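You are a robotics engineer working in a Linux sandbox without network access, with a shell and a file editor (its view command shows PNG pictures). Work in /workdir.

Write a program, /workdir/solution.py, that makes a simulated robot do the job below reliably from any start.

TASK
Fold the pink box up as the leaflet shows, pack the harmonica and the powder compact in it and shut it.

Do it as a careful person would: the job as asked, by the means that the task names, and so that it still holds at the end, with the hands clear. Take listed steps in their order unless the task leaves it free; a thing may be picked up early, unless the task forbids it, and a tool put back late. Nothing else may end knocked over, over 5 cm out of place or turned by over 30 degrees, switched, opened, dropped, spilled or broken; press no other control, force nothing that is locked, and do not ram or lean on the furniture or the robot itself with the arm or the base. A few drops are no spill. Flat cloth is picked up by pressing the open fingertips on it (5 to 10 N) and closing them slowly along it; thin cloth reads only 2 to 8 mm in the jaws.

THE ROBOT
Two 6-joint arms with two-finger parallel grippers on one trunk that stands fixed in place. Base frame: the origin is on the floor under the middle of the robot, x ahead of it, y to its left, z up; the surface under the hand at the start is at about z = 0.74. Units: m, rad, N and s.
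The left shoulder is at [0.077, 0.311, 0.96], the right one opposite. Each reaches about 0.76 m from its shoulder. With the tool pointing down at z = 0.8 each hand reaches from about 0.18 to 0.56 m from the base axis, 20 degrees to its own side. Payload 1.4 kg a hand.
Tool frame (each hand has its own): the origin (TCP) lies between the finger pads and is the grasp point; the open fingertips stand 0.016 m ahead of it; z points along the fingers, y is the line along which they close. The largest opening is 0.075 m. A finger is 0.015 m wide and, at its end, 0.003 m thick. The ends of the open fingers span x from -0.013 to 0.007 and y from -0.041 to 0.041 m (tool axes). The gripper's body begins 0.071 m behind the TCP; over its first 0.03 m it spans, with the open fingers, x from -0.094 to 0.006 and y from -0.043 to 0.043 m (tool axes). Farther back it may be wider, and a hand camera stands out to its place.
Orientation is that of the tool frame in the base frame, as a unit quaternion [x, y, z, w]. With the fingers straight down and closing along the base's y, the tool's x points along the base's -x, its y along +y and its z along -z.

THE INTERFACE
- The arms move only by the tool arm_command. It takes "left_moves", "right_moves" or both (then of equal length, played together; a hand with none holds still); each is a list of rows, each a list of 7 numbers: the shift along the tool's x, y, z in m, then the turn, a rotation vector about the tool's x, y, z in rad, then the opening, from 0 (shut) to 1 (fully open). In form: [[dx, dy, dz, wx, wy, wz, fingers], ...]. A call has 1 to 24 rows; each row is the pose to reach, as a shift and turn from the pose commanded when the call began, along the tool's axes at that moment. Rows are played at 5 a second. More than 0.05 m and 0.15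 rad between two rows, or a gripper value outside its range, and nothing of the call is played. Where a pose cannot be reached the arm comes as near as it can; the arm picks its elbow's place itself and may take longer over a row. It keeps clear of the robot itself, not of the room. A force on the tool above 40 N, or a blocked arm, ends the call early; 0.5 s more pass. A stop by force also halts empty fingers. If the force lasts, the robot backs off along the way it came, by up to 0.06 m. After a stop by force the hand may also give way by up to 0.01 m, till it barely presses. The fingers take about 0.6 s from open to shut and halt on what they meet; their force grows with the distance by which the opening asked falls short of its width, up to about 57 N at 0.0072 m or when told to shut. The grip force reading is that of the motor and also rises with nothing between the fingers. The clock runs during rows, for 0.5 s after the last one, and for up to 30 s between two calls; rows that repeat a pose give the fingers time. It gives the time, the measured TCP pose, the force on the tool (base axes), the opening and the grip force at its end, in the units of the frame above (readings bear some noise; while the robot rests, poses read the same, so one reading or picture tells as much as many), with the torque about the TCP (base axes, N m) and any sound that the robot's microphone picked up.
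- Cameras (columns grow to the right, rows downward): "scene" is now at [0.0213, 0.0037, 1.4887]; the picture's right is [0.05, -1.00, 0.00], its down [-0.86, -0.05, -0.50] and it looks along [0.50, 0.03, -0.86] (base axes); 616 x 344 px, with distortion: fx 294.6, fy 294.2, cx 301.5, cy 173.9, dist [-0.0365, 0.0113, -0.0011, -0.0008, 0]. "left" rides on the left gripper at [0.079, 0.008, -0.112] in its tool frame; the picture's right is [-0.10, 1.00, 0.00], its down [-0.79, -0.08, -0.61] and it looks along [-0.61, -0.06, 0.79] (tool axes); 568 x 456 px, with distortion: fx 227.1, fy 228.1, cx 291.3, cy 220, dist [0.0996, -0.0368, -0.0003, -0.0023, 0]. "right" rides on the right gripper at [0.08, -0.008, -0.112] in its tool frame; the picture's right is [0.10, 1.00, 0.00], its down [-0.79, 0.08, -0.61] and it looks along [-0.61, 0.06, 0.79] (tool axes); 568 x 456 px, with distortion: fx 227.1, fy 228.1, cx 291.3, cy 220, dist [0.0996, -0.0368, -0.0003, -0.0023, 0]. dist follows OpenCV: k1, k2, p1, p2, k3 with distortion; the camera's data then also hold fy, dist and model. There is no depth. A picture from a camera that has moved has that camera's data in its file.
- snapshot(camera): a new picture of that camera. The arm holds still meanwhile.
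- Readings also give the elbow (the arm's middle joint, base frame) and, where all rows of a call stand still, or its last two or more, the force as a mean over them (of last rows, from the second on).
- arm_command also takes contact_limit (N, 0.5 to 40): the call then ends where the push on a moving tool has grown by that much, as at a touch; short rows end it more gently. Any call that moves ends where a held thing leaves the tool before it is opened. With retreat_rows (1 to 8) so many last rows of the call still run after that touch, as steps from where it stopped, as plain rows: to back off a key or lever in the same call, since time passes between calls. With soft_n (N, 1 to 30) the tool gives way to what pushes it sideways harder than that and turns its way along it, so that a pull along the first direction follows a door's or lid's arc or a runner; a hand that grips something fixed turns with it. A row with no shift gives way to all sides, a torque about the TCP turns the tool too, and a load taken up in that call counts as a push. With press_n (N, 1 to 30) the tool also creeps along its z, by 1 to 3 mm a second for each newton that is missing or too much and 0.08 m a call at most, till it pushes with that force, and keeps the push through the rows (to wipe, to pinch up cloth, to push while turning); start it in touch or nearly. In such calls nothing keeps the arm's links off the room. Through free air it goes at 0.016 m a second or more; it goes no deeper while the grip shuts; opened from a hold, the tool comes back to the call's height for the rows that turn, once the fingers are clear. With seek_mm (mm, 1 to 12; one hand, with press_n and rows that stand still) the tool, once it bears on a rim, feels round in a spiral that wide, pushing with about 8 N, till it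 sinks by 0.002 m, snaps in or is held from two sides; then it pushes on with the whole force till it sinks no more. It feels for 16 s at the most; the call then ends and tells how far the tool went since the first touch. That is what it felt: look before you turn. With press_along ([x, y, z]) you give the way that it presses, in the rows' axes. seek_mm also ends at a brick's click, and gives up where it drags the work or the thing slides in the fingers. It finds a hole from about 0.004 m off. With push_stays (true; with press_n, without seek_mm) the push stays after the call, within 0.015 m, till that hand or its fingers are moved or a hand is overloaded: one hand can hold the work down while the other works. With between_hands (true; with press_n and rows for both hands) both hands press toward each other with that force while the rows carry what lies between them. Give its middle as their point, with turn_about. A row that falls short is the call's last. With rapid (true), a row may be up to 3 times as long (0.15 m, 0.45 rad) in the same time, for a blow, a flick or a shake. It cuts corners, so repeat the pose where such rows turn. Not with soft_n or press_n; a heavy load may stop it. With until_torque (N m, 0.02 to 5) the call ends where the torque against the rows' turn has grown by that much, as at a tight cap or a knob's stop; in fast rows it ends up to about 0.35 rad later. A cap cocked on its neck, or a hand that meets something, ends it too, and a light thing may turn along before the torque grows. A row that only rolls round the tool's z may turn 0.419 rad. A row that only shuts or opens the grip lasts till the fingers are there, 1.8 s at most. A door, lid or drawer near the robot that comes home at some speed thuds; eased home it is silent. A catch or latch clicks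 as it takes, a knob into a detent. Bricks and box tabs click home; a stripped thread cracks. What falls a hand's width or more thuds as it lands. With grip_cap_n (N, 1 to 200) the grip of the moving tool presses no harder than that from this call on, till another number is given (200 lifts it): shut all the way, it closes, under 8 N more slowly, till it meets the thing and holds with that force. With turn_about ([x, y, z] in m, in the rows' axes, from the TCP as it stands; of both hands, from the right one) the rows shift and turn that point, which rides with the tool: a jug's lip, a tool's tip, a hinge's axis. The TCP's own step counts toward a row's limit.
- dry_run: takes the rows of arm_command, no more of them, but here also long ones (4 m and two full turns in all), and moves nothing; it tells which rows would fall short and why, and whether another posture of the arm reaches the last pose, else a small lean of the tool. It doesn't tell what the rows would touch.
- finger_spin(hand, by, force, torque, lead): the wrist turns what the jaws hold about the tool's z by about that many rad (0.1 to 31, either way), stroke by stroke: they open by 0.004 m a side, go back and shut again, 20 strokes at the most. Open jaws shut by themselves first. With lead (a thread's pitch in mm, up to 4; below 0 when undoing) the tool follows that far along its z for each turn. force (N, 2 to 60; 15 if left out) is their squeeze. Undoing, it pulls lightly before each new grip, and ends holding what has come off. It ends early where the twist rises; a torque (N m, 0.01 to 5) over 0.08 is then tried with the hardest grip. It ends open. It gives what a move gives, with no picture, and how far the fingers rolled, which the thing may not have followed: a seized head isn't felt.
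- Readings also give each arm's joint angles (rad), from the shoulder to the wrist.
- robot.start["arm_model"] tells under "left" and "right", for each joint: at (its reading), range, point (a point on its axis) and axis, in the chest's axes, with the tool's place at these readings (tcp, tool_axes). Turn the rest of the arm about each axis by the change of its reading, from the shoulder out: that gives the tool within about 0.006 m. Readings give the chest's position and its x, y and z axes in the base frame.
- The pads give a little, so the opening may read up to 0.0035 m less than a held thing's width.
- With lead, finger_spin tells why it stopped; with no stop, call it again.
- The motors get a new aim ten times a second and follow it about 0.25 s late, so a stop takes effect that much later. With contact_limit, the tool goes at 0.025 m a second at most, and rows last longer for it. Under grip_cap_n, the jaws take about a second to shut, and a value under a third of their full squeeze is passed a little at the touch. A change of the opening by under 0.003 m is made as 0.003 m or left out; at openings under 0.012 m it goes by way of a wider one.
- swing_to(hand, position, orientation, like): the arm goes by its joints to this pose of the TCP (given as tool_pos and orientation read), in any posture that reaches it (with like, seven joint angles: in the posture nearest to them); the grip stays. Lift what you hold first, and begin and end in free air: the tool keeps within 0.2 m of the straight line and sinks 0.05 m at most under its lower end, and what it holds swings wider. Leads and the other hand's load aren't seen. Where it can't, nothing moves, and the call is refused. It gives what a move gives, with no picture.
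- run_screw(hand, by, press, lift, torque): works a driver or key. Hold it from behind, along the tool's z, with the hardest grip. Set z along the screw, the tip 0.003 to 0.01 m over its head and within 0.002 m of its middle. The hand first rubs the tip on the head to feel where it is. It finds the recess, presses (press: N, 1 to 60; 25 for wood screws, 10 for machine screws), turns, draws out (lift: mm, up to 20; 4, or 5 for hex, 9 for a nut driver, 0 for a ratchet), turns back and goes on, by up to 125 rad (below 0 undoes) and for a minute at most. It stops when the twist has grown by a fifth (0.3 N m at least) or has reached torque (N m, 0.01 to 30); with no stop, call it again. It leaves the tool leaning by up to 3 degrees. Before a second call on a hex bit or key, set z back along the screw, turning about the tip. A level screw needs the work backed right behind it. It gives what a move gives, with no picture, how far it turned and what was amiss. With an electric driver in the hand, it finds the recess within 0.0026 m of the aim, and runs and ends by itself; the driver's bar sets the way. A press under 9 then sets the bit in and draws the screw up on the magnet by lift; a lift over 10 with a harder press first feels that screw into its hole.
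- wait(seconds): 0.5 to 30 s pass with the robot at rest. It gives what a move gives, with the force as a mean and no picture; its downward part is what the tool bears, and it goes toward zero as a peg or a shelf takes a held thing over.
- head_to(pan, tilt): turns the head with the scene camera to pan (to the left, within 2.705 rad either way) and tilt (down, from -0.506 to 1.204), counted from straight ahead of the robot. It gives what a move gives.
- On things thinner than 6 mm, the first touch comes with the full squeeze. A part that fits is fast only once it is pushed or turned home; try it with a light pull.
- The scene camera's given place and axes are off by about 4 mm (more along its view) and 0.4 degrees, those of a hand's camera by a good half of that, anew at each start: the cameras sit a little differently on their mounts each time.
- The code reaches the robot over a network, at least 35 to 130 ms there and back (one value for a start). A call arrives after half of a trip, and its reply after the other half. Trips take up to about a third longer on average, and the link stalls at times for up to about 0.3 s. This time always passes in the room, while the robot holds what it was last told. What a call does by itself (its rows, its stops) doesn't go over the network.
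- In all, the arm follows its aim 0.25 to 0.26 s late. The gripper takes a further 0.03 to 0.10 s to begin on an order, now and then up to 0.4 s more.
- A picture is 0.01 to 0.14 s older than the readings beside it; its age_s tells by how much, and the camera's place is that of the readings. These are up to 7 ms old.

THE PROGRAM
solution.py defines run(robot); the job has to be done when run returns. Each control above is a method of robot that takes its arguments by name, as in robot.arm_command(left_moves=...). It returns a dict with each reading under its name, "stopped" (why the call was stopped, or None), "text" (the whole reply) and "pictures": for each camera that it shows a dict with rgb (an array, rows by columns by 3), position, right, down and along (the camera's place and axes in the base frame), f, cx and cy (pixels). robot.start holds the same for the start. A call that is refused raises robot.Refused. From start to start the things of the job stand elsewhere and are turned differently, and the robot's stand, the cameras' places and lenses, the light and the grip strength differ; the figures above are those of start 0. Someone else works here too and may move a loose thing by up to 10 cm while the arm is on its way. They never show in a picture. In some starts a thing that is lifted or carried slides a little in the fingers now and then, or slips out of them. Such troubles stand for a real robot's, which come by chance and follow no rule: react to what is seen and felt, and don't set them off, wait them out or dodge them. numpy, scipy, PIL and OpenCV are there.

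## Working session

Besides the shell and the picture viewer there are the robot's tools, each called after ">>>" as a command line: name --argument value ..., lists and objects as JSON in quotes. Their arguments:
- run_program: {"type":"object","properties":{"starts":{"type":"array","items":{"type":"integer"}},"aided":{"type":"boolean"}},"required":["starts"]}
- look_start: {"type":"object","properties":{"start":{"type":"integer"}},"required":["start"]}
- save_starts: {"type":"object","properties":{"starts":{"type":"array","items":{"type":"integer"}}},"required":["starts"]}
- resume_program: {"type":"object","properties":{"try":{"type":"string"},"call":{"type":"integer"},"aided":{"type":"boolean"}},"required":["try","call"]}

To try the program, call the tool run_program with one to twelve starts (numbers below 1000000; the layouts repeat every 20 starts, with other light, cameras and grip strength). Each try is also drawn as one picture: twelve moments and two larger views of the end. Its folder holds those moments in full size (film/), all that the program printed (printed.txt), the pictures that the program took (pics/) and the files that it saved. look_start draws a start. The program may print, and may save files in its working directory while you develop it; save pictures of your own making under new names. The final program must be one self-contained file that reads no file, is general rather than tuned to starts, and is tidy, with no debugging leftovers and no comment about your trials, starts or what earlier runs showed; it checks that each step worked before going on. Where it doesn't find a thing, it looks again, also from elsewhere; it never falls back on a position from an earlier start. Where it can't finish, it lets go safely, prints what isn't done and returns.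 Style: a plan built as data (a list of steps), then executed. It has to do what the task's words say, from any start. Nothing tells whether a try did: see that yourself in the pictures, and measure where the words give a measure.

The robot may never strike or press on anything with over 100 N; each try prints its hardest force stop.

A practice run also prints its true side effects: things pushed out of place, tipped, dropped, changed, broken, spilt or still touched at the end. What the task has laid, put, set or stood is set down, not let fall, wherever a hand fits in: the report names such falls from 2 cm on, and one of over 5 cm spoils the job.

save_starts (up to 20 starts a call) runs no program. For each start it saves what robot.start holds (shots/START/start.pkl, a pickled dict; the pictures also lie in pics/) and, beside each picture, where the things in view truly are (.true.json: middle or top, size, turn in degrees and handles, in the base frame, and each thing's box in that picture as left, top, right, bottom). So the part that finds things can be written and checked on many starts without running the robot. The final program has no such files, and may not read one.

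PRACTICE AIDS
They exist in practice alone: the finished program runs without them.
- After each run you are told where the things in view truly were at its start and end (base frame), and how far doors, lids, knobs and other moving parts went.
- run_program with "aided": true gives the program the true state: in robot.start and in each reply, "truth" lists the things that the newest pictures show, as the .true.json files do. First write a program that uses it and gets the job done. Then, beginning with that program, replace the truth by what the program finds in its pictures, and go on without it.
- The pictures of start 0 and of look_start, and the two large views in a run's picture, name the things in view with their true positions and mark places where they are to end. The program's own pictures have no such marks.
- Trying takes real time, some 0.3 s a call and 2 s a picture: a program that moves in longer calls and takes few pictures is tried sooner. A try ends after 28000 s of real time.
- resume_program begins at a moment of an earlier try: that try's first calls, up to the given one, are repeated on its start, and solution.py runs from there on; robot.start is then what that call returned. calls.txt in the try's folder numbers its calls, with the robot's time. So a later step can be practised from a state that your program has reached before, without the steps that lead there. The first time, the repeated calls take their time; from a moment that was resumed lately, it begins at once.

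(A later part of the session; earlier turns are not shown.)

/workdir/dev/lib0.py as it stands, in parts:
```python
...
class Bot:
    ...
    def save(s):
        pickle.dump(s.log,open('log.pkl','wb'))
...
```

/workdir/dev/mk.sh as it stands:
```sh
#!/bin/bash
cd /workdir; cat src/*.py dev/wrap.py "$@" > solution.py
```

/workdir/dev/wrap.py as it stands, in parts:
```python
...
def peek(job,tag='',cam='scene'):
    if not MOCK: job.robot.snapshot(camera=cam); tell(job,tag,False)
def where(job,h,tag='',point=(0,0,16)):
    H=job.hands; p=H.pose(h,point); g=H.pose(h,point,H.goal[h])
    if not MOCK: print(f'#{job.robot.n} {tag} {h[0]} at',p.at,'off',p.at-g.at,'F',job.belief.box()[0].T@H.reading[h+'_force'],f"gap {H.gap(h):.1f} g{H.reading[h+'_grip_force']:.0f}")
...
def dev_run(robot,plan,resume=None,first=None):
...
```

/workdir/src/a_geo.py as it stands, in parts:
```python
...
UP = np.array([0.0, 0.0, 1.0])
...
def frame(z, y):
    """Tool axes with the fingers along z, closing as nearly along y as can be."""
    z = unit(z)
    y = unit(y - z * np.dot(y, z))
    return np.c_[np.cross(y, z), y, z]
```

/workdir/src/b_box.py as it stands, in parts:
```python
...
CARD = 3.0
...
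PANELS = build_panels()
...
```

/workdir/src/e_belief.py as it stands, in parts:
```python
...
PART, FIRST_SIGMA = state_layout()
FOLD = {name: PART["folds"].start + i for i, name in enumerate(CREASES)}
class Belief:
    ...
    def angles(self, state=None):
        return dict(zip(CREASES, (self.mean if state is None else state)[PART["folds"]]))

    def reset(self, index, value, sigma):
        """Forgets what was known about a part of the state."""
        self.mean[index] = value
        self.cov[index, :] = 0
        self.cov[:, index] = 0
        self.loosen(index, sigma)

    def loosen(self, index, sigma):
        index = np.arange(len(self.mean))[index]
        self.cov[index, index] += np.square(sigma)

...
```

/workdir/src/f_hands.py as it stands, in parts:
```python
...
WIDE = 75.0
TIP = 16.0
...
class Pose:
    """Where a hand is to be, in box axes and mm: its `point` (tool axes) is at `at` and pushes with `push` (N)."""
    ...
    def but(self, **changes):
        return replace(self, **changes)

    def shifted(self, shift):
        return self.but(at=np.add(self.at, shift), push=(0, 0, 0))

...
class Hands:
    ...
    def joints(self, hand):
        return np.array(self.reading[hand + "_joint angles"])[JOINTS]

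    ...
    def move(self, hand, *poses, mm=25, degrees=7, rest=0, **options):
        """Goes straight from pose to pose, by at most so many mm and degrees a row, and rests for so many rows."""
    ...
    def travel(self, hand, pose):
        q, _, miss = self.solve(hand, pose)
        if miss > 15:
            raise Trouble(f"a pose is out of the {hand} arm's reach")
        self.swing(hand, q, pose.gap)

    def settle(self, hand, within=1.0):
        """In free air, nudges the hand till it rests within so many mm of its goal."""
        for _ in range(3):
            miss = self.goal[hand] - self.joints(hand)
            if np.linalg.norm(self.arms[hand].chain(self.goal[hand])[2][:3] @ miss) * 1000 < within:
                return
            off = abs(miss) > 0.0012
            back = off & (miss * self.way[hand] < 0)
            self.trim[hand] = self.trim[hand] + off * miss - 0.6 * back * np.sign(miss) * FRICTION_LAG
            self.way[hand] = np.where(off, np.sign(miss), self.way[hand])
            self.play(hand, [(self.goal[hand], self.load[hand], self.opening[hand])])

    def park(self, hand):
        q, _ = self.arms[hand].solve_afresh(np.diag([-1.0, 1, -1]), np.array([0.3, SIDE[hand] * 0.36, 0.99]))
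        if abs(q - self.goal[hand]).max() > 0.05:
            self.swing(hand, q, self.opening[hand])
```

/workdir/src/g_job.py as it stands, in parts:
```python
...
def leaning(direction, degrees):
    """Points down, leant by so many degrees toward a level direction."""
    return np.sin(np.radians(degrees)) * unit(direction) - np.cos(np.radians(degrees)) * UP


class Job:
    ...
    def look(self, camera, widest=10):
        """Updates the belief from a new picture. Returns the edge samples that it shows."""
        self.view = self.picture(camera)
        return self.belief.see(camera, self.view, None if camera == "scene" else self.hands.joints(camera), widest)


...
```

```bash
cd /workdir && python3 - <<'E'
s=open('src/f_hands.py').read()
a=s.index('    def settle('); b=s.index('    def park(')
s=s[:a]+'''    def learn_trim(self, hand):
        """After a slow move through free air, lets the next moves make up for what this one missed."""
        self.trim[hand] = self.trim[hand] + 0.5 * np.clip(self.goal[hand] - self.joints(hand), -0.01, 0.01)

'''+s[b:]
open('src/f_hands.py','w').write(s)
E
cat > src/h_fold.py <<'E'

# ---------------------------------------------------------------- folding

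FINGER = 3.0


def crease_keeps(bend):
    """The angle to which a crease springs back from its sharpest bend."""
    return max(0.0, 0.56 * (bend - 12.5))


def touch_down(job, hand, pose, above=12):
    """Lowers a hand gently onto its place and then builds up the pose's push."""
    job.hands.move(hand, pose.shifted(above * UP), mm=14)
    job.hands.learn_trim(hand)
    job.hands.move(hand, pose.shifted(-UP), pose, mm=4)


class Lever:
    """One hand astride a crease of a lying panel: one fingertip pins the card, the other pad carries the panel's edge."""

    def __init__(self, name, along, width, jaws):
        (u, v), (du, dv) = PANELS[name][1:3]
        self.out, self.width = np.array([du, dv, 0.0]), width
        self.hinge = np.array([u, along, CARD / 2] if du else [along, v, CARD / 2])
        self.jaws, self.inset = np.array(jaws, float), 10.0

    def pose(self, tilt, gap, press=0.0, squeeze=0.0):
        point = (0, -np.dot(self.jaws, self.out) * (gap / 2 + FINGER), TIP)
        return Pose(self.hinge - self.inset * self.out + CARD / 2 * UP, frame(leaning(self.out, tilt), self.jaws),
                    max(gap - squeeze, 0), point, -press * UP)

    def hinge_in_jaws(self, tilt):
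        """The hinge seen from the pinning tip: across the jaws, and up the fingers."""
        c, s = np.cos(np.radians(tilt)), np.sin(np.radians(tilt))
        return self.inset * c - CARD / 2 * s, -self.inset * s - CARD / 2 * c

    def grip(self, angle, tilt):
        """The gap that meets the edge of the panel at this angle, and how far up the pad it meets it."""
        across, up = self.hinge_in_jaws(tilt)
        slant = np.radians(angle - tilt - 1.5)
        return across + self.width * np.cos(slant) - FINGER, up + self.width * np.sin(slant)

    def angle(self, height, tilt):
        """The panel's angle when its edge stays so far up the pad."""
        return tilt + 1.5 + np.degrees(np.arcsin(min((height - self.hinge_in_jaws(tilt)[1]) / self.width, 0.9)))
E
cat > dev/x3.py <<'E'
def rock(job,h,name,along,width,T,caps):
    H=job.hands; L=Lever(name,along,width,U if name!='flap' else V); P=26
    H.travel(h,L.pose(-3,WIDE).shifted(90*UP)); H.move(h,L.pose(-3,WIDE).shifted(45*UP)); job.belief.loosen(PART['box'],[.004,.004,.03]); job.look(h)
    touch_down(job,h,L.pose(-3,WIDE,P)); angle=0; pt=lambda:L.pose(0,H.gap(h)).point
    for k,cap in enumerate(caps):
        t0=-3 if k==0 else -1
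        gap,height=L.grip(angle,t0)
        H.move(h,L.pose(t0,gap,P,8),rest=4,grip_cap_n=cap); where(job,h,f'grip {gap:.1f}',pt())
        for ts in np.array_split(np.linspace(t0,T,9)[1:],2):
            H.move(h,*[L.pose(t,L.grip(L.angle(height,t),t)[0],P,8) for t in ts],degrees=4); t=ts[-1]; top=L.angle(height,t)
            where(job,h,f'tilt {t:.0f} exp {top:.0f} gap {L.grip(top,t)[0]:.1f}',pt()); peek(job)
        if top-T>42:
            for g in (25,4):
                H.move(h,L.pose(T,g,P,8),rest=3,grip_cap_n=30); where(job,h,'close',pt()); peek(job)
            top=min(134,90+T)
        angle=crease_keeps(top)
        H.move(h,L.pose(T*0.6,WIDE,14),L.pose(-1,WIDE,P if top<130 else 4),grip_cap_n=200); where(job,h,f'open exp {angle:.0f}',pt()); peek(job)
        if top>=130: break
    H.move(h,L.pose(-1,WIDE).shifted(90*UP)); job.belief.reset(FOLD[name],angle,10); job.belief.loosen(PART['box'],[.008,.008,.05]); job.look(h,16)
def run(robot):
    dev_run(robot,[("find",find_box),('s+',rock,'left','side+',25,58.9,56,(19,15,15)),('s-',rock,'left','side-',25,58.9,46,(19,15,15))],('022_start10',30),1)
E
dev/mk.sh dev/x3.py; OMP_NUM_THREADS=1 python3 dev/mock.py 10
```

```text
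start 10 calls 41 rows 263
```

>>> resume_program --try "022_start10" --call 30 --aided true

```text
start 10: the program ran to its end; ended at 124 s after 61 calls; force stops 1, the hardest at 40 N; side effects: none; picture: runs/024_start10/film.png
truly, at the start (base frame, m): pink box middle [0.351, 0.054, 0.741], turned 23.0 degrees; harmonica middle [0.589, 0.187, 0.749], turned -7.0 degrees; pink box inside top [0.35, 0.056, 0.743], turned 23.0 degrees; powder compact middle [0.608, -0.156, 0.748], turned -63.0 degrees; cedar ring middle [0.335, 0.505, 0.79], turned -81.0 degrees; folded orange t-shirt middle [0.336, 0.51, 0.771], turned -89.0 degrees; folded red t-shirt middle [0.335, 0.502, 0.75], turned -91.0 degrees; pink box left front ear middle [0.29, -0.084, 0.741], turned to -0.0 degrees (shut 90.0, open 0.0); pink box wall top middle [0.406, -0.074, 0.741], turned to -0.0 degrees (shut 90.0, open 0.0); pink box inner wall middle [0.419, -0.104, 0.741], turned to -0.0 degrees (shut 90.0, open 0.0); pink box front wall middle [0.393, -0.044, 0.741], turned to -0.0 degrees (shut 90.0, open 0.0); pink box left side middle [0.249, 0.01, 0.741], turned to -0.0 degrees (shut 90.0, open 0.0); pink box right front ear middle [0.494, 0.004, 0.741], turned to -0.0 degrees (shut 90.0, open 0.0); pink box lid flap middle [0.232, 0.333, 0.741], turned to 0.0 degrees (shut 90.0, open 0.0); pink box left back ear middle [0.209, 0.105, 0.741], turned to 0.0 degrees (shut 90.0, open 0.0); blue shorts middle [0.571, 0.48, 0.775], its own corners (two of the hem, then the upper outer ends) [[0.522, 0.496, 0.745], [0.564, 0.38, 0.745], [0.605, 0.428, 0.745], [0.602, 0.473, 0.745]], the middle of its top edge [0.665, 0.509, 0.749], 26% lying open
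truly, at the end (base frame, m): pink box middle [0.353, 0.053, 0.741], turned 23.0 degrees; harmonica middle [0.589, 0.187, 0.749], turned -7.0 degrees; pink box inside top [0.352, 0.054, 0.743], turned 23.0 degrees; powder compact middle [0.608, -0.156, 0.748], turned -63.0 degrees; pink box left side middle [0.258, 0.012, 0.761], turned to 41.7 degrees (shut 90.0, open 0.0); pink box left back ear middle [0.217, 0.106, 0.761], turned to 0.1 degrees (shut 90.0, open 0.0); pink box left front ear middle [0.298, -0.083, 0.761], turned to 0.3 degrees (shut 90.0, open 0.0); pink box back wall middle [0.311, 0.15, 0.742], turned to 0.1 degrees (shut 90.0, open 0.0); pink box front wall middle [0.395, -0.045, 0.742], turned to 0.4 degrees (shut 90.0, open 0.0); pink box left lid wing middle [0.178, 0.207, 0.742], turned to 0.0 degrees (shut 90.0, open 0.0); pink box wall top middle [0.408, -0.075, 0.742], turned to -0.0 degrees (shut 90.0, open 0.0); pink box right side middle [0.447, 0.093, 0.762], turned to 43.8 degrees (shut 90.0, open 0.0); pink box lid middle [0.271, 0.243, 0.742], turned to -0.2 degrees (shut 90.0, open 0.0); pink box right back ear middle [0.407, 0.187, 0.762], turned to 0.1 degrees (shut 90.0, open 0.0); pink box inner wall middle [0.421, -0.105, 0.742], turned to -0.1 degrees (shut 90.0, open 0.0); cedar block middle [0.295, -0.435, 0.779], turned -73.0 degrees
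truly, parts that move: pink box left front ear turns from 90 (shut) to 0 (open) degrees: -0 at the start, -0 to 0.3 on the way, 0.3 at the end; pink box wall top turns from 90 (shut) to 0 (open) degrees: -0 at the start, -0 to -0 on the way, -0 at the end; pink box inner wall turns from 90 (shut) to 0 (open) degrees: -0 at the start, -0.1 to -0 on the way, -0.1 at the end; pink box front wall turns from 90 (shut) to 0 (open) degrees: -0 at the start, -0 to 0.7 on the way, 0.4 at the end; pink box left side turns from 90 (shut) to 0 (open) degrees: -0 at the start, -0 to 82.6 on the way, 41.7 at the end; pink box right front ear turns from 90 (shut) to 0 (open) degrees: -0 at the start, -0 to -0 on the way, 0 at the end; pink box lid flap turns from 90 (shut) to 0 (open) degrees: 0 at the start, 0 to 0 on the way, 0 at the end; pink box left back ear turns from 90 (shut) to 0 (open) degrees: 0 at the start, 0 to 0.1 on the way, 0.1 at the end
31.4 l at [70.2 25.9 -2.9] off [4.5 0.9 2.7] F [ 2.   0.9 29.5] gap 52.2 g11
#54  box(349,52,23) s+=78
#55 close l at [71.1 26.6  1. ] off [5.6 1.6 6.8] F [ 0.4  0.9 30.1] gap 46.2 g21
#56  box(349,52,23) s+=82
#57 close l at [70.3 25.9  7.4] off [ 8.7  0.9 19. ] F [-0.5  2.1 33.8] gap 39.3 g22
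#58  box(349,52,23) s+=87
#59 open exp 68 l at [77.9 22.9  4. ] off [ 6.4 -2.1  1. ] F [-1.6  1.4  3.5] gap 75.0 g0
#60  box(350,52,23) s+=44
#62 l(129, 264) box(350,52,23) err[ 0.8 -4.5 -0.3] s+=44/68
== 2 s- @62 t=87.7
#65 l(150, 235) box(350,52,23) err[-0.1 -7.8 -0.4] s+=44/73
#68 grip 65.9 l at [-75.1  25.6   3.3] off [-3.1  0.6  0.4] F [-2.5  1.6 27. ] gap 65.0 g15
#69 tilt 22 exp 28 gap 64.4 l at [-76.3  24.8   3.3] off [-2.8 -0.2 -0.5] F [-3.4  2.2 25.8] gap 60.0 g9
#70  box(348,51,23) s-=27
#71 tilt 46 exp 56 gap 61.1 l at [-80.   24.5   1.3] off [-6.4 -0.5 -3.9] F [-5.3  2.6 24.2] gap 55.0 g14
#72  box(348,51,23) s-=49
#73 open exp 24 l at [-84.2  25.5   3.3] off [-12.3   0.5   0.3] F [-0.2 -0.2 24.2] gap 74.2 g0
#74  box(348,51,23) s-=14
#75 grip 60.9 l at [-83.6  25.8   2.7] off [-9.4  0.8 -0.3] F [-2.6 -0.4 28.2] gap 55.5 g9
#76 tilt 22 exp 52 gap 57.6 l at [-80.3  25.1   2.8] off [-7.6  0.1 -0.7] F [-2.9  1.8 26.1] gap 55.0 g13
#77  box(348,51,23) s-=35
#78 tilt 46 exp 79 gap 53.1 l at [-79.   24.1   1.5] off [-8.  -0.9 -1. ] F [-3.8 -0.3 25.2] gap 54.5 g11
#79  box(348,51,23) s-=59
#80 open exp 37 l at [-83.9  25.1   2.9] off [-12.2   0.1  -0.1] F [-0.3 -1.3 26.4] gap 74.5 g0
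#81  box(348,51,23) s-=20
#82 grip 54.2 l at [-82.   26.    2.7] off [-10.3   1.   -0.3] F [-1.9  1.7 26.6] gap 54.0 g13
#83 tilt 22 exp 66 gap 49.7 l at [-79.7  24.6   2.5] off [-10.   -0.4   0.3] F [-2.  -2.7 26.5] gap 53.5 g10
#84  box(348,51,23) s-=45
#85 tilt 46 exp 93 gap 44.0 l at [-78.3  24.3   1.1] off [-9.7 -0.7  1. ] F [-6.4  3.2 26.6] gap 52.2 g10
#86  box(348,51,23) s-=69
#87 close l at [-79.1  25.2   6.3] off [-14.8   0.2  10.8] F [-7.   2.4 29. ] gap 45.7 g20
#88  box(348,51,23) s-=74
#89 close l at [-79.1  25.1  15.5] off [-18.4   0.1  23.7] F [-4.2  2.7 33.3] gap 35.2 g19
#90  box(348,51,23) s-=82
  #91 STOP stopped in row 3 (left hand): the force on the tool passed its limit at 40 N (the readings are from after the stop); the commanded pose is now the mea
FAILED in s- Trouble('the left arm was stopped: stopped in row 3 (left hand): the force on the tool passed its limit at 40 N (the readings are from after the stop); the commanded pose is now the measured one')
```

```bash
cd /workdir && head -22 runs/024_start10/printed.txt | cut -c1-130; cat > dev/show.py <<'E'
import sys,glob,os
from PIL import Image
run=sorted(glob.glob('/workdir/runs/'+(sys.argv[1] if sys.argv[1]!='-' else '')+'*'))[-1]
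fs={int(os.path.basename(f).split('_')[0]):f for f in sorted(glob.glob(run+'/pics/*.png'))}
if len(sys.argv)<3: print(run,[os.path.basename(f)[:-4] for f in fs.values()]); sys.exit()
ims=[]
for a in sys.argv[2:]:
    a,*crop=a.split(':'); f=fs[int(a)]
    im=Image.open(f).convert('RGB')
    if crop: im=im.crop(tuple(map(int,crop[0].split(','))))
    elif 'scene' in f: im=im.crop((170,70,430,265))
    else: im=im.crop((40,0,528,366))
    ims.append(im.resize((480,int(480*im.height/im.width)),Image.LANCZOS))
n=len(ims); c=min(n,3) if n!=4 else 2; h=max(i.height for i in ims)
W=Image.new('RGB',(480*c,h*((n+c-1)//c)))
for i,im in enumerate(ims): W.paste(im,(480*(i%c),h*(i//c)))
W.save('/workdir/v/a.png')
E
python3 dev/show.py -
```

```text
== 1 s+ @30 t=47.9
#33 l(218, 298) box(351,54,23) err[ 0.6 -5.4 -0.4]
#36 grip 65.9 l at [72.7 25.9  2.1] off [ 1.7  0.9 -0.9] F [ 0.5 -1.2 24.4] gap 67.0 g16
#37 tilt 26 exp 34 gap 63.8 l at [76.  24.7  1.6] off [ 0.4 -0.3 -3.5] F [ 0.9 -0.7 21.8] gap 54.5 g0
#38  box(350,53,23) s+=10
#39 tilt 56 exp 67 gap 59.4 l at [73.2 27.2 -0.6] off [-1.2  2.2 -7.8] F [ 3.4  0.1 24.2] gap 49.3 g0
#40  box(350,53,23)
#41 open exp 31 l at [79.2 25.   1.6] off [ 7.7  0.  -1.4] F [-4.9  4.2 28.1] gap 75.0 g0
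#42  box(350,53,23)
#43 grip 58.0 l at [78.  23.5  2. ] off [ 5.7 -1.5 -0.9] F [-1.2  2.5 24.2] gap 56.5 g13
#44 tilt 28 exp 64 gap 53.2 l at [74.6 25.7  1.4] off [ 4.1  0.7 -1.1] F [ 3.7 -0.3 22.4] gap 55.5 g9
#45  box(350,53,23) s+=38
#46 tilt 56 exp 97 gap 47.0 l at [73.2 26.8 -0.6] off [ 3.9  1.8 -0.3] F [ 4.4 -2.4 24.7] gap 54.8 g11
#47  box(350,53,23) s+=66
#48 open exp 47 l at [77.6 23.8  1.6] off [ 6.1 -1.2 -1.4] F [-3.2  1.5 27.8] gap 75.0 g0
#49  box(348,52,23,tilt1) s+=20
#50 grip 47.4 l at [75.9 22.2  2.7] off [ 7.9 -2.8 -0.4] F [-2.4  3.6 24.1] gap 54.5 g6
#51 tilt 28 exp 83 gap 40.0 l at [71.6 25.   0.4] off [6.1 0.  0.5] F [ 2.6 -1.2 23.6] gap 53.5 g11
#52  box(349,52,23) s+=48
#53 tilt 56 exp 117 gap 31.4 l at [70.2 25.9 -2.9] off [4.5 0.9 2.7] F [ 2.   0.9 29.5] gap 52.2 g11
#54  box(349,52,23) s+=78
#55 close l at [71.1 26.6  1. ] off [5.6 1.6 6.8] F [ 0.4  0.9 30.1] gap 46.2 g21
/workdir/runs/024_start10 ['043_left', '049_scene', '051_scene', '053_scene', '056_scene', '058_scene', '060_scene', '063_scene', '065_scene', '067_scene', '069_scene', '071_scene', '073_left', '076_left', '083_scene', '085_scene', '087_scene', '090_scene', '092_scene', '094_scene', '097_scene', '099_scene', '101_scene', '103_scene']
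```

```bash
cd /workdir && python3 - <<'E'
s=open('src/h_fold.py').read()
s=s[:s.index('class Lever')]+'''class Crease:
    """The crease of a panel whose parent lies flat, as a hand that closes its jaws along `jaws` works it."""

    def __init__(self, name, along, jaws):
        (u, v), (du, dv) = PANELS[name][1:3]
        self.name, self.out, self.jaws = name, np.array([du, dv, 0.0]), np.array(jaws, float)
        self.hinge = np.array([u, along, CARD / 2] if du else [along, v, CARD / 2])
        self.width = max(np.dot(corner - self.hinge[:2], (du, dv)) for corner in PANELS[name][3][0])
        self.outer = np.sign(np.dot(self.jaws, self.out))

    def axes(self, tilt):
        return frame(leaning(self.out, tilt), self.jaws)

    def on_outside(self, angle, radius):
        """A point on the panel's outer face when it stands at this angle."""
        return self.hinge + radius * leaning(self.out, 90 + angle) + CARD / 2 * leaning(self.out, angle)

    def astride(self, tilt, gap, inset, press=0.0):
        """The inner fingertip presses on the card, so far inside the crease."""
        return Pose(self.hinge - inset * self.out + CARD / 2 * UP, self.axes(tilt), gap,
                    (0, -self.outer * (gap / 2 + FINGER), TIP), -press * UP)

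    def by_edge(self, angle, depth, press=0.0, gap=None):
        """The panel's edge lies so far up the outer pad; the inner fingertip lies on its face."""
        slant = np.radians(min(angle, 90))
        if gap is None:
            gap = min(WIDE, depth / np.tan(slant) + CARD / np.sin(slant))
        return Pose(self.on_outside(angle, self.width), self.axes(max(angle - 90, 0)), gap,
                    (0, self.outer * gap / 2, TIP - depth), -press * UP)
'''
open('src/h_fold.py','w').write(s)
E
cat > dev/x3.py <<'E'
def pry(job,h,C,T):
    H=job.hands; P=27; I=12
    H.travel(h,C.astride(-3,WIDE,I).shifted(90*UP)); H.move(h,C.astride(-3,WIDE,I).shifted(45*UP)); job.belief.loosen(PART['box'],[.004,.004,.03]); job.look(h)
    touch_down(job,h,C.astride(-3,WIDE,I,P)); pt=lambda:C.astride(0,H.gap(h),0).point
    gap=I+C.width-FINGER
    H.move(h,C.astride(-3,gap,I,P).but(gap=gap-14),rest=2,grip_cap_n=17); where(job,h,f'grip {gap:.1f}',pt())
    for t in (15,T):
        H.move(h,C.astride(t,gap-4,I-4,P).but(gap=gap-18),degrees=4); where(job,h,f'tilt {t}',pt()); peek(job)
    H.move(h,C.astride(T,gap,I-4,15).but(gap=WIDE),rest=1,grip_cap_n=200); H.move(h,C.astride(T,WIDE,I-4),C.astride(T/2,WIDE,I).shifted(20*UP),C.astride(0,WIDE,I).shifted(45*UP))
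    job.belief.reset(FOLD[C.name],crease_keeps(T+5),8); job.belief.loosen(PART['box'],[.008,.008,.05]); job.look(h,16)
def pinch(job,h,C,top):
    H=job.hands; a=job.belief.angles()[C.name]; depth=C.on_outside(a,C.width)[2]-3
    start=C.by_edge(a,depth,gap=WIDE).shifted(8*C.out)
    touch_down(job,h,start.but(push=-4*UP),above=25)
    def P(t):
        p=C.by_edge(t,depth,6); return p.but(gap=max(p.gap-5,0))
    for ts in ((a,30,40),(50,65,90),(top,)):
        H.move(h,*[P(t) for t in ts],mm=6,degrees=5,rest=1); where(job,h,f'th {ts[-1]} d{depth:.0f}',P(ts[-1]).point); peek(job)
    if 'wing' in C.name:
        def Q(th,tilt,gap,F): return Pose(C.on_outside(th,C.width-depth),C.axes(tilt),gap,(0,C.outer*gap/2,TIP),-F*UP)
        H.move(h,Q(top,top-100,14,5),Q(top,20,28,5),Q(top+10,8,28,6),mm=6); peek(job,'esc')
        H.move(h,Q(180,0,28,14),mm=5,rest=2); where(job,h,'flat',Q(180,0,28,0).point); peek(job)
        H.move(h,*[Q(t,0,28,0).shifted(3*leaning(C.out,t)) for t in (160,130,100,80)],mm=12); H.move(h,H.pose(h).shifted(50*UP)); top=180
    else:
        k=crease_keeps(top); H.move(h,C.by_edge(90,depth,3).but(gap=0),mm=10); H.move(h,C.by_edge(k-8,depth,gap=50),mm=10,rest=1); H.move(h,C.by_edge(k-8,depth,gap=50).shifted(55*UP))
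    job.belief.reset(FOLD[C.name],crease_keeps(top),8); job.belief.loosen(PART['box'],[.008,.008,.05]); job.look(h,16)
def run(robot):
    plan=[]
    for n,al,T,top in (('side+',25,52,136),('side-',25,46,136),('wing+',227,52,148)):
        C=Crease(n,al,U); plan+=[(n,pry,'left',C,T),(n,pinch,'left',C,top)]
    dev_run(robot,[("find",find_box)]+plan,('022_start10',30),1)
E
dev/mk.sh dev/x3.py; OMP_NUM_THREADS=1 python3 dev/mock.py 10
```

```text
   5 wing+ {'table': 8}
   6 wing+ {'stand': -12}
start 10 calls 55 rows 345
```

```bash
cd /workdir && sed -i "s/('wing+',227,52,148)/('wing+',215,50,138)/" dev/x3.py && dev/mk.sh dev/x3.py; OMP_NUM_THREADS=1 python3 dev/mock.py 10
```

```text
   5 wing+ {'table': 8}
start 10 calls 55 rows 340
```

>>> resume_program --try "022_start10" --call 30 --aided true

```text
start 10: the program ran to its end; ended at 105 s after 41 calls; force stops 0; side effects: parcel box left side is still touched; picture: runs/025_start10/film.png
truly, at the start (base frame, m): pink box middle [0.351, 0.054, 0.741], turned 23.0 degrees; harmonica middle [0.589, 0.187, 0.749], turned -7.0 degrees; pink box inside top [0.35, 0.056, 0.743], turned 23.0 degrees; powder compact middle [0.608, -0.156, 0.748], turned -63.0 degrees; cedar ring middle [0.335, 0.505, 0.79], turned -81.0 degrees; folded orange t-shirt middle [0.336, 0.51, 0.771], turned -89.0 degrees; folded red t-shirt middle [0.335, 0.502, 0.75], turned -91.0 degrees; pink box left front ear middle [0.29, -0.084, 0.741], turned to -0.0 degrees (shut 90.0, open 0.0); pink box wall top middle [0.406, -0.074, 0.741], turned to -0.0 degrees (shut 90.0, open 0.0); pink box inner wall middle [0.419, -0.104, 0.741], turned to -0.0 degrees (shut 90.0, open 0.0); pink box front wall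 middle [0.393, -0.044, 0.741], turned to -0.0 degrees (shut 90.0, open 0.0); pink box left side middle [0.249, 0.01, 0.741], turned to -0.0 degrees (shut 90.0, open 0.0); pink box right front ear middle [0.494, 0.004, 0.741], turned to -0.0 degrees (shut 90.0, open 0.0); pink box lid flap middle [0.232, 0.333, 0.741], turned to 0.0 degrees (shut 90.0, open 0.0); pink box left back ear middle [0.209, 0.105, 0.741], turned to 0.0 degrees (shut 90.0, open 0.0); blue shorts middle [0.571, 0.48, 0.775], its own corners (two of the hem, then the upper outer ends) [[0.522, 0.496, 0.745], [0.564, 0.38, 0.745], [0.605, 0.428, 0.745], [0.602, 0.473, 0.745]], the middle of its top edge [0.665, 0.509, 0.749], 26% lying open
truly, at the end (base frame, m): pink box middle [0.357, 0.055, 0.742], turned 23.0 degrees; harmonica middle [0.589, 0.187, 0.749], turned -7.0 degrees; pink box inside top [0.356, 0.057, 0.743], turned 23.0 degrees; powder compact middle [0.608, -0.156, 0.748], turned -63.0 degrees; pink box left side middle [0.262, 0.015, 0.762], turned to 44.6 degrees (shut 90.0, open 0.0); pink box left back ear middle [0.223, 0.109, 0.763], turned to 0.4 degrees (shut 90.0, open 0.0); pink box left front ear middle [0.303, -0.08, 0.762], turned to 0.2 degrees (shut 90.0, open 0.0); pink box back wall middle [0.315, 0.153, 0.742], turned to 0.0 degrees (shut 90.0, open 0.0); pink box front wall middle [0.398, -0.043, 0.742], turned to 0.4 degrees (shut 90.0, open 0.0); pink box left lid wing middle [0.183, 0.21, 0.742], turned to 0.0 degrees (shut 90.0, open 0.0); pink box wall top middle [0.411, -0.073, 0.742], turned to -0.1 degrees (shut 90.0, open 0.0); pink box right side middle [0.442, 0.091, 0.769], turned to 68.8 degrees (shut 90.0, open 0.0); pink box lid middle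 [0.276, 0.246, 0.742], turned to -0.0 degrees (shut 90.0, open 0.0); pink box right back ear middle [0.402, 0.186, 0.769], turned to -1.2 degrees (shut 90.0, open 0.0); cedar block middle [0.295, -0.435, 0.779], turned -73.0 degrees; pink box inner wall middle [0.424, -0.103, 0.742], turned to -0.1 degrees (shut 90.0, open 0.0)
truly, parts that move: pink box left front ear turns from 90 (shut) to 0 (open) degrees: -0 at the start, -0 to 0.3 on the way, 0.2 at the end; pink box wall top turns from 90 (shut) to 0 (open) degrees: -0 at the start, -0.1 to -0 on the way, -0.1 at the end; pink box inner wall turns from 90 (shut) to 0 (open) degrees: -0 at the start, -0.1 to -0 on the way, -0.1 at the end; pink box front wall turns from 90 (shut) to 0 (open) degrees: -0 at the start, -0 to 0.4 on the way, 0.4 at the end; pink box left side turns from 90 (shut) to 0 (open) degrees: -0 at the start, -0 to 48.8 on the way, 44.6 at the end; pink box right front ear turns from 90 (shut) to 0 (open) degrees: -0 at the start, -1.4 to -0 on the way, -1.3 at the end; pink box lid flap turns from 90 (shut) to 0 (open) degrees: 0 at the start, 0 to 0 on the way, 0 at the end; pink box left back ear turns from 90 (shut) to 0 (open) degrees: 0 at the start, 0 to 0.5 on the way, 0.4 at the end
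== 1 side+ @30 t=47.9
#33 l(226, 303) box(351,54,23) err[ 1.2 -4.4 -0.1]
#36 grip 67.9 l at [70.3 24.4  2.1] off [ 1.1 -0.6 -0.9] F [-2.5  1.5 25.7] gap 68.5 g13
#37 tilt 15 l at [66.7 23.6  2.1] off [-5.1 -1.4 -0.4] F [ 0.9  0.8 26.2] gap 67.3 g15
#38  box(352,55,23) s+=19
#39 tilt 52 l at [72.2 27.6 -0.7] off [ -6.2   2.6 -10.1] F [-0.3  2.  27.2] gap 47.8 g0
#40  box(352,54,23) s+=12
#43 l(166, 257) box(351,54,23) err[ 1.  -3.8 -0. ]
== 2 side+ @43 t=65.8
#46 th 40 d10 l at [119.7  22.8  37.5] off [-7.9 -2.2 -0.8] F [ 1.4 -3.3  5.8] gap 16.0 g29
#47  box(343,51,22) s+=39
#48 th 90 d10 l at [77.9 23.4 59.4] off [-5.1 -1.6 -1. ] F [ 1.7 -2.7  5.2] gap 2.2 g40
#49  box(343,51,22) s+=86
#50 th 136 d10 l at [35.7 24.9 43.2] off [-4.4 -0.1 -0.3] F [-1.   0.1  9.2] gap 2.0 g40
#51  box(347,52,22) s+=136
#55 l(171, 277) box(347,52,22) err[ 0.9 -5.1  0.1] s+=70/72
== 3 side- @55 t=82.3
#58 l(151, 230) box(347,52,22) err[-0.7 -5.5  0.2]
#61 grip 67.9 l at [-74.4  27.    2.9] off [-4.7  2.  -0.1] F [ 0.8 -0.7 26.9] gap 67.5 g14
#62 tilt 15 l at [-72.1  26.2   2.6] off [ 0.2  1.2 -0.1] F [-2.1 -2.  29. ] gap 66.5 g14
#63  box(345,51,22) s-=19
#64 tilt 46 l at [-79.4  26.3   1.6] off [-2.8  1.3 -4.7] F [-5.3  3.4 26.9] gap 54.8 g15
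#65  box(346,51,22) s-=49
#68 l(99, 189) box(348,52,22) err[-1.9 -5.4 -0. ] s-=19/21
== 4 side- @68 t=99.2
  #71 STOP stopped in row 7 (left hand): the held thing left the tool; the commanded pose is now the measured one
FAILED in side- Trouble('the left arm was stopped: stopped in row 7 (left hand): the held thing left the tool; the commanded pose is now the measured one')
```

```bash
cd /workdir && cat > dev/p.sh <<'E'
#!/bin/bash
# head of the last run's prints: the part that the tool's reply cuts off
f=$(ls -d /workdir/runs/* | tail -1)/printed.txt; n=$(wc -c <$f); [ $n -gt 2900 ] && head -c $((n-2900)) $f | cut -c1-${1:-150}; true
E
chmod +x dev/p.sh; dev/p.sh
```

```text
(no output)
```

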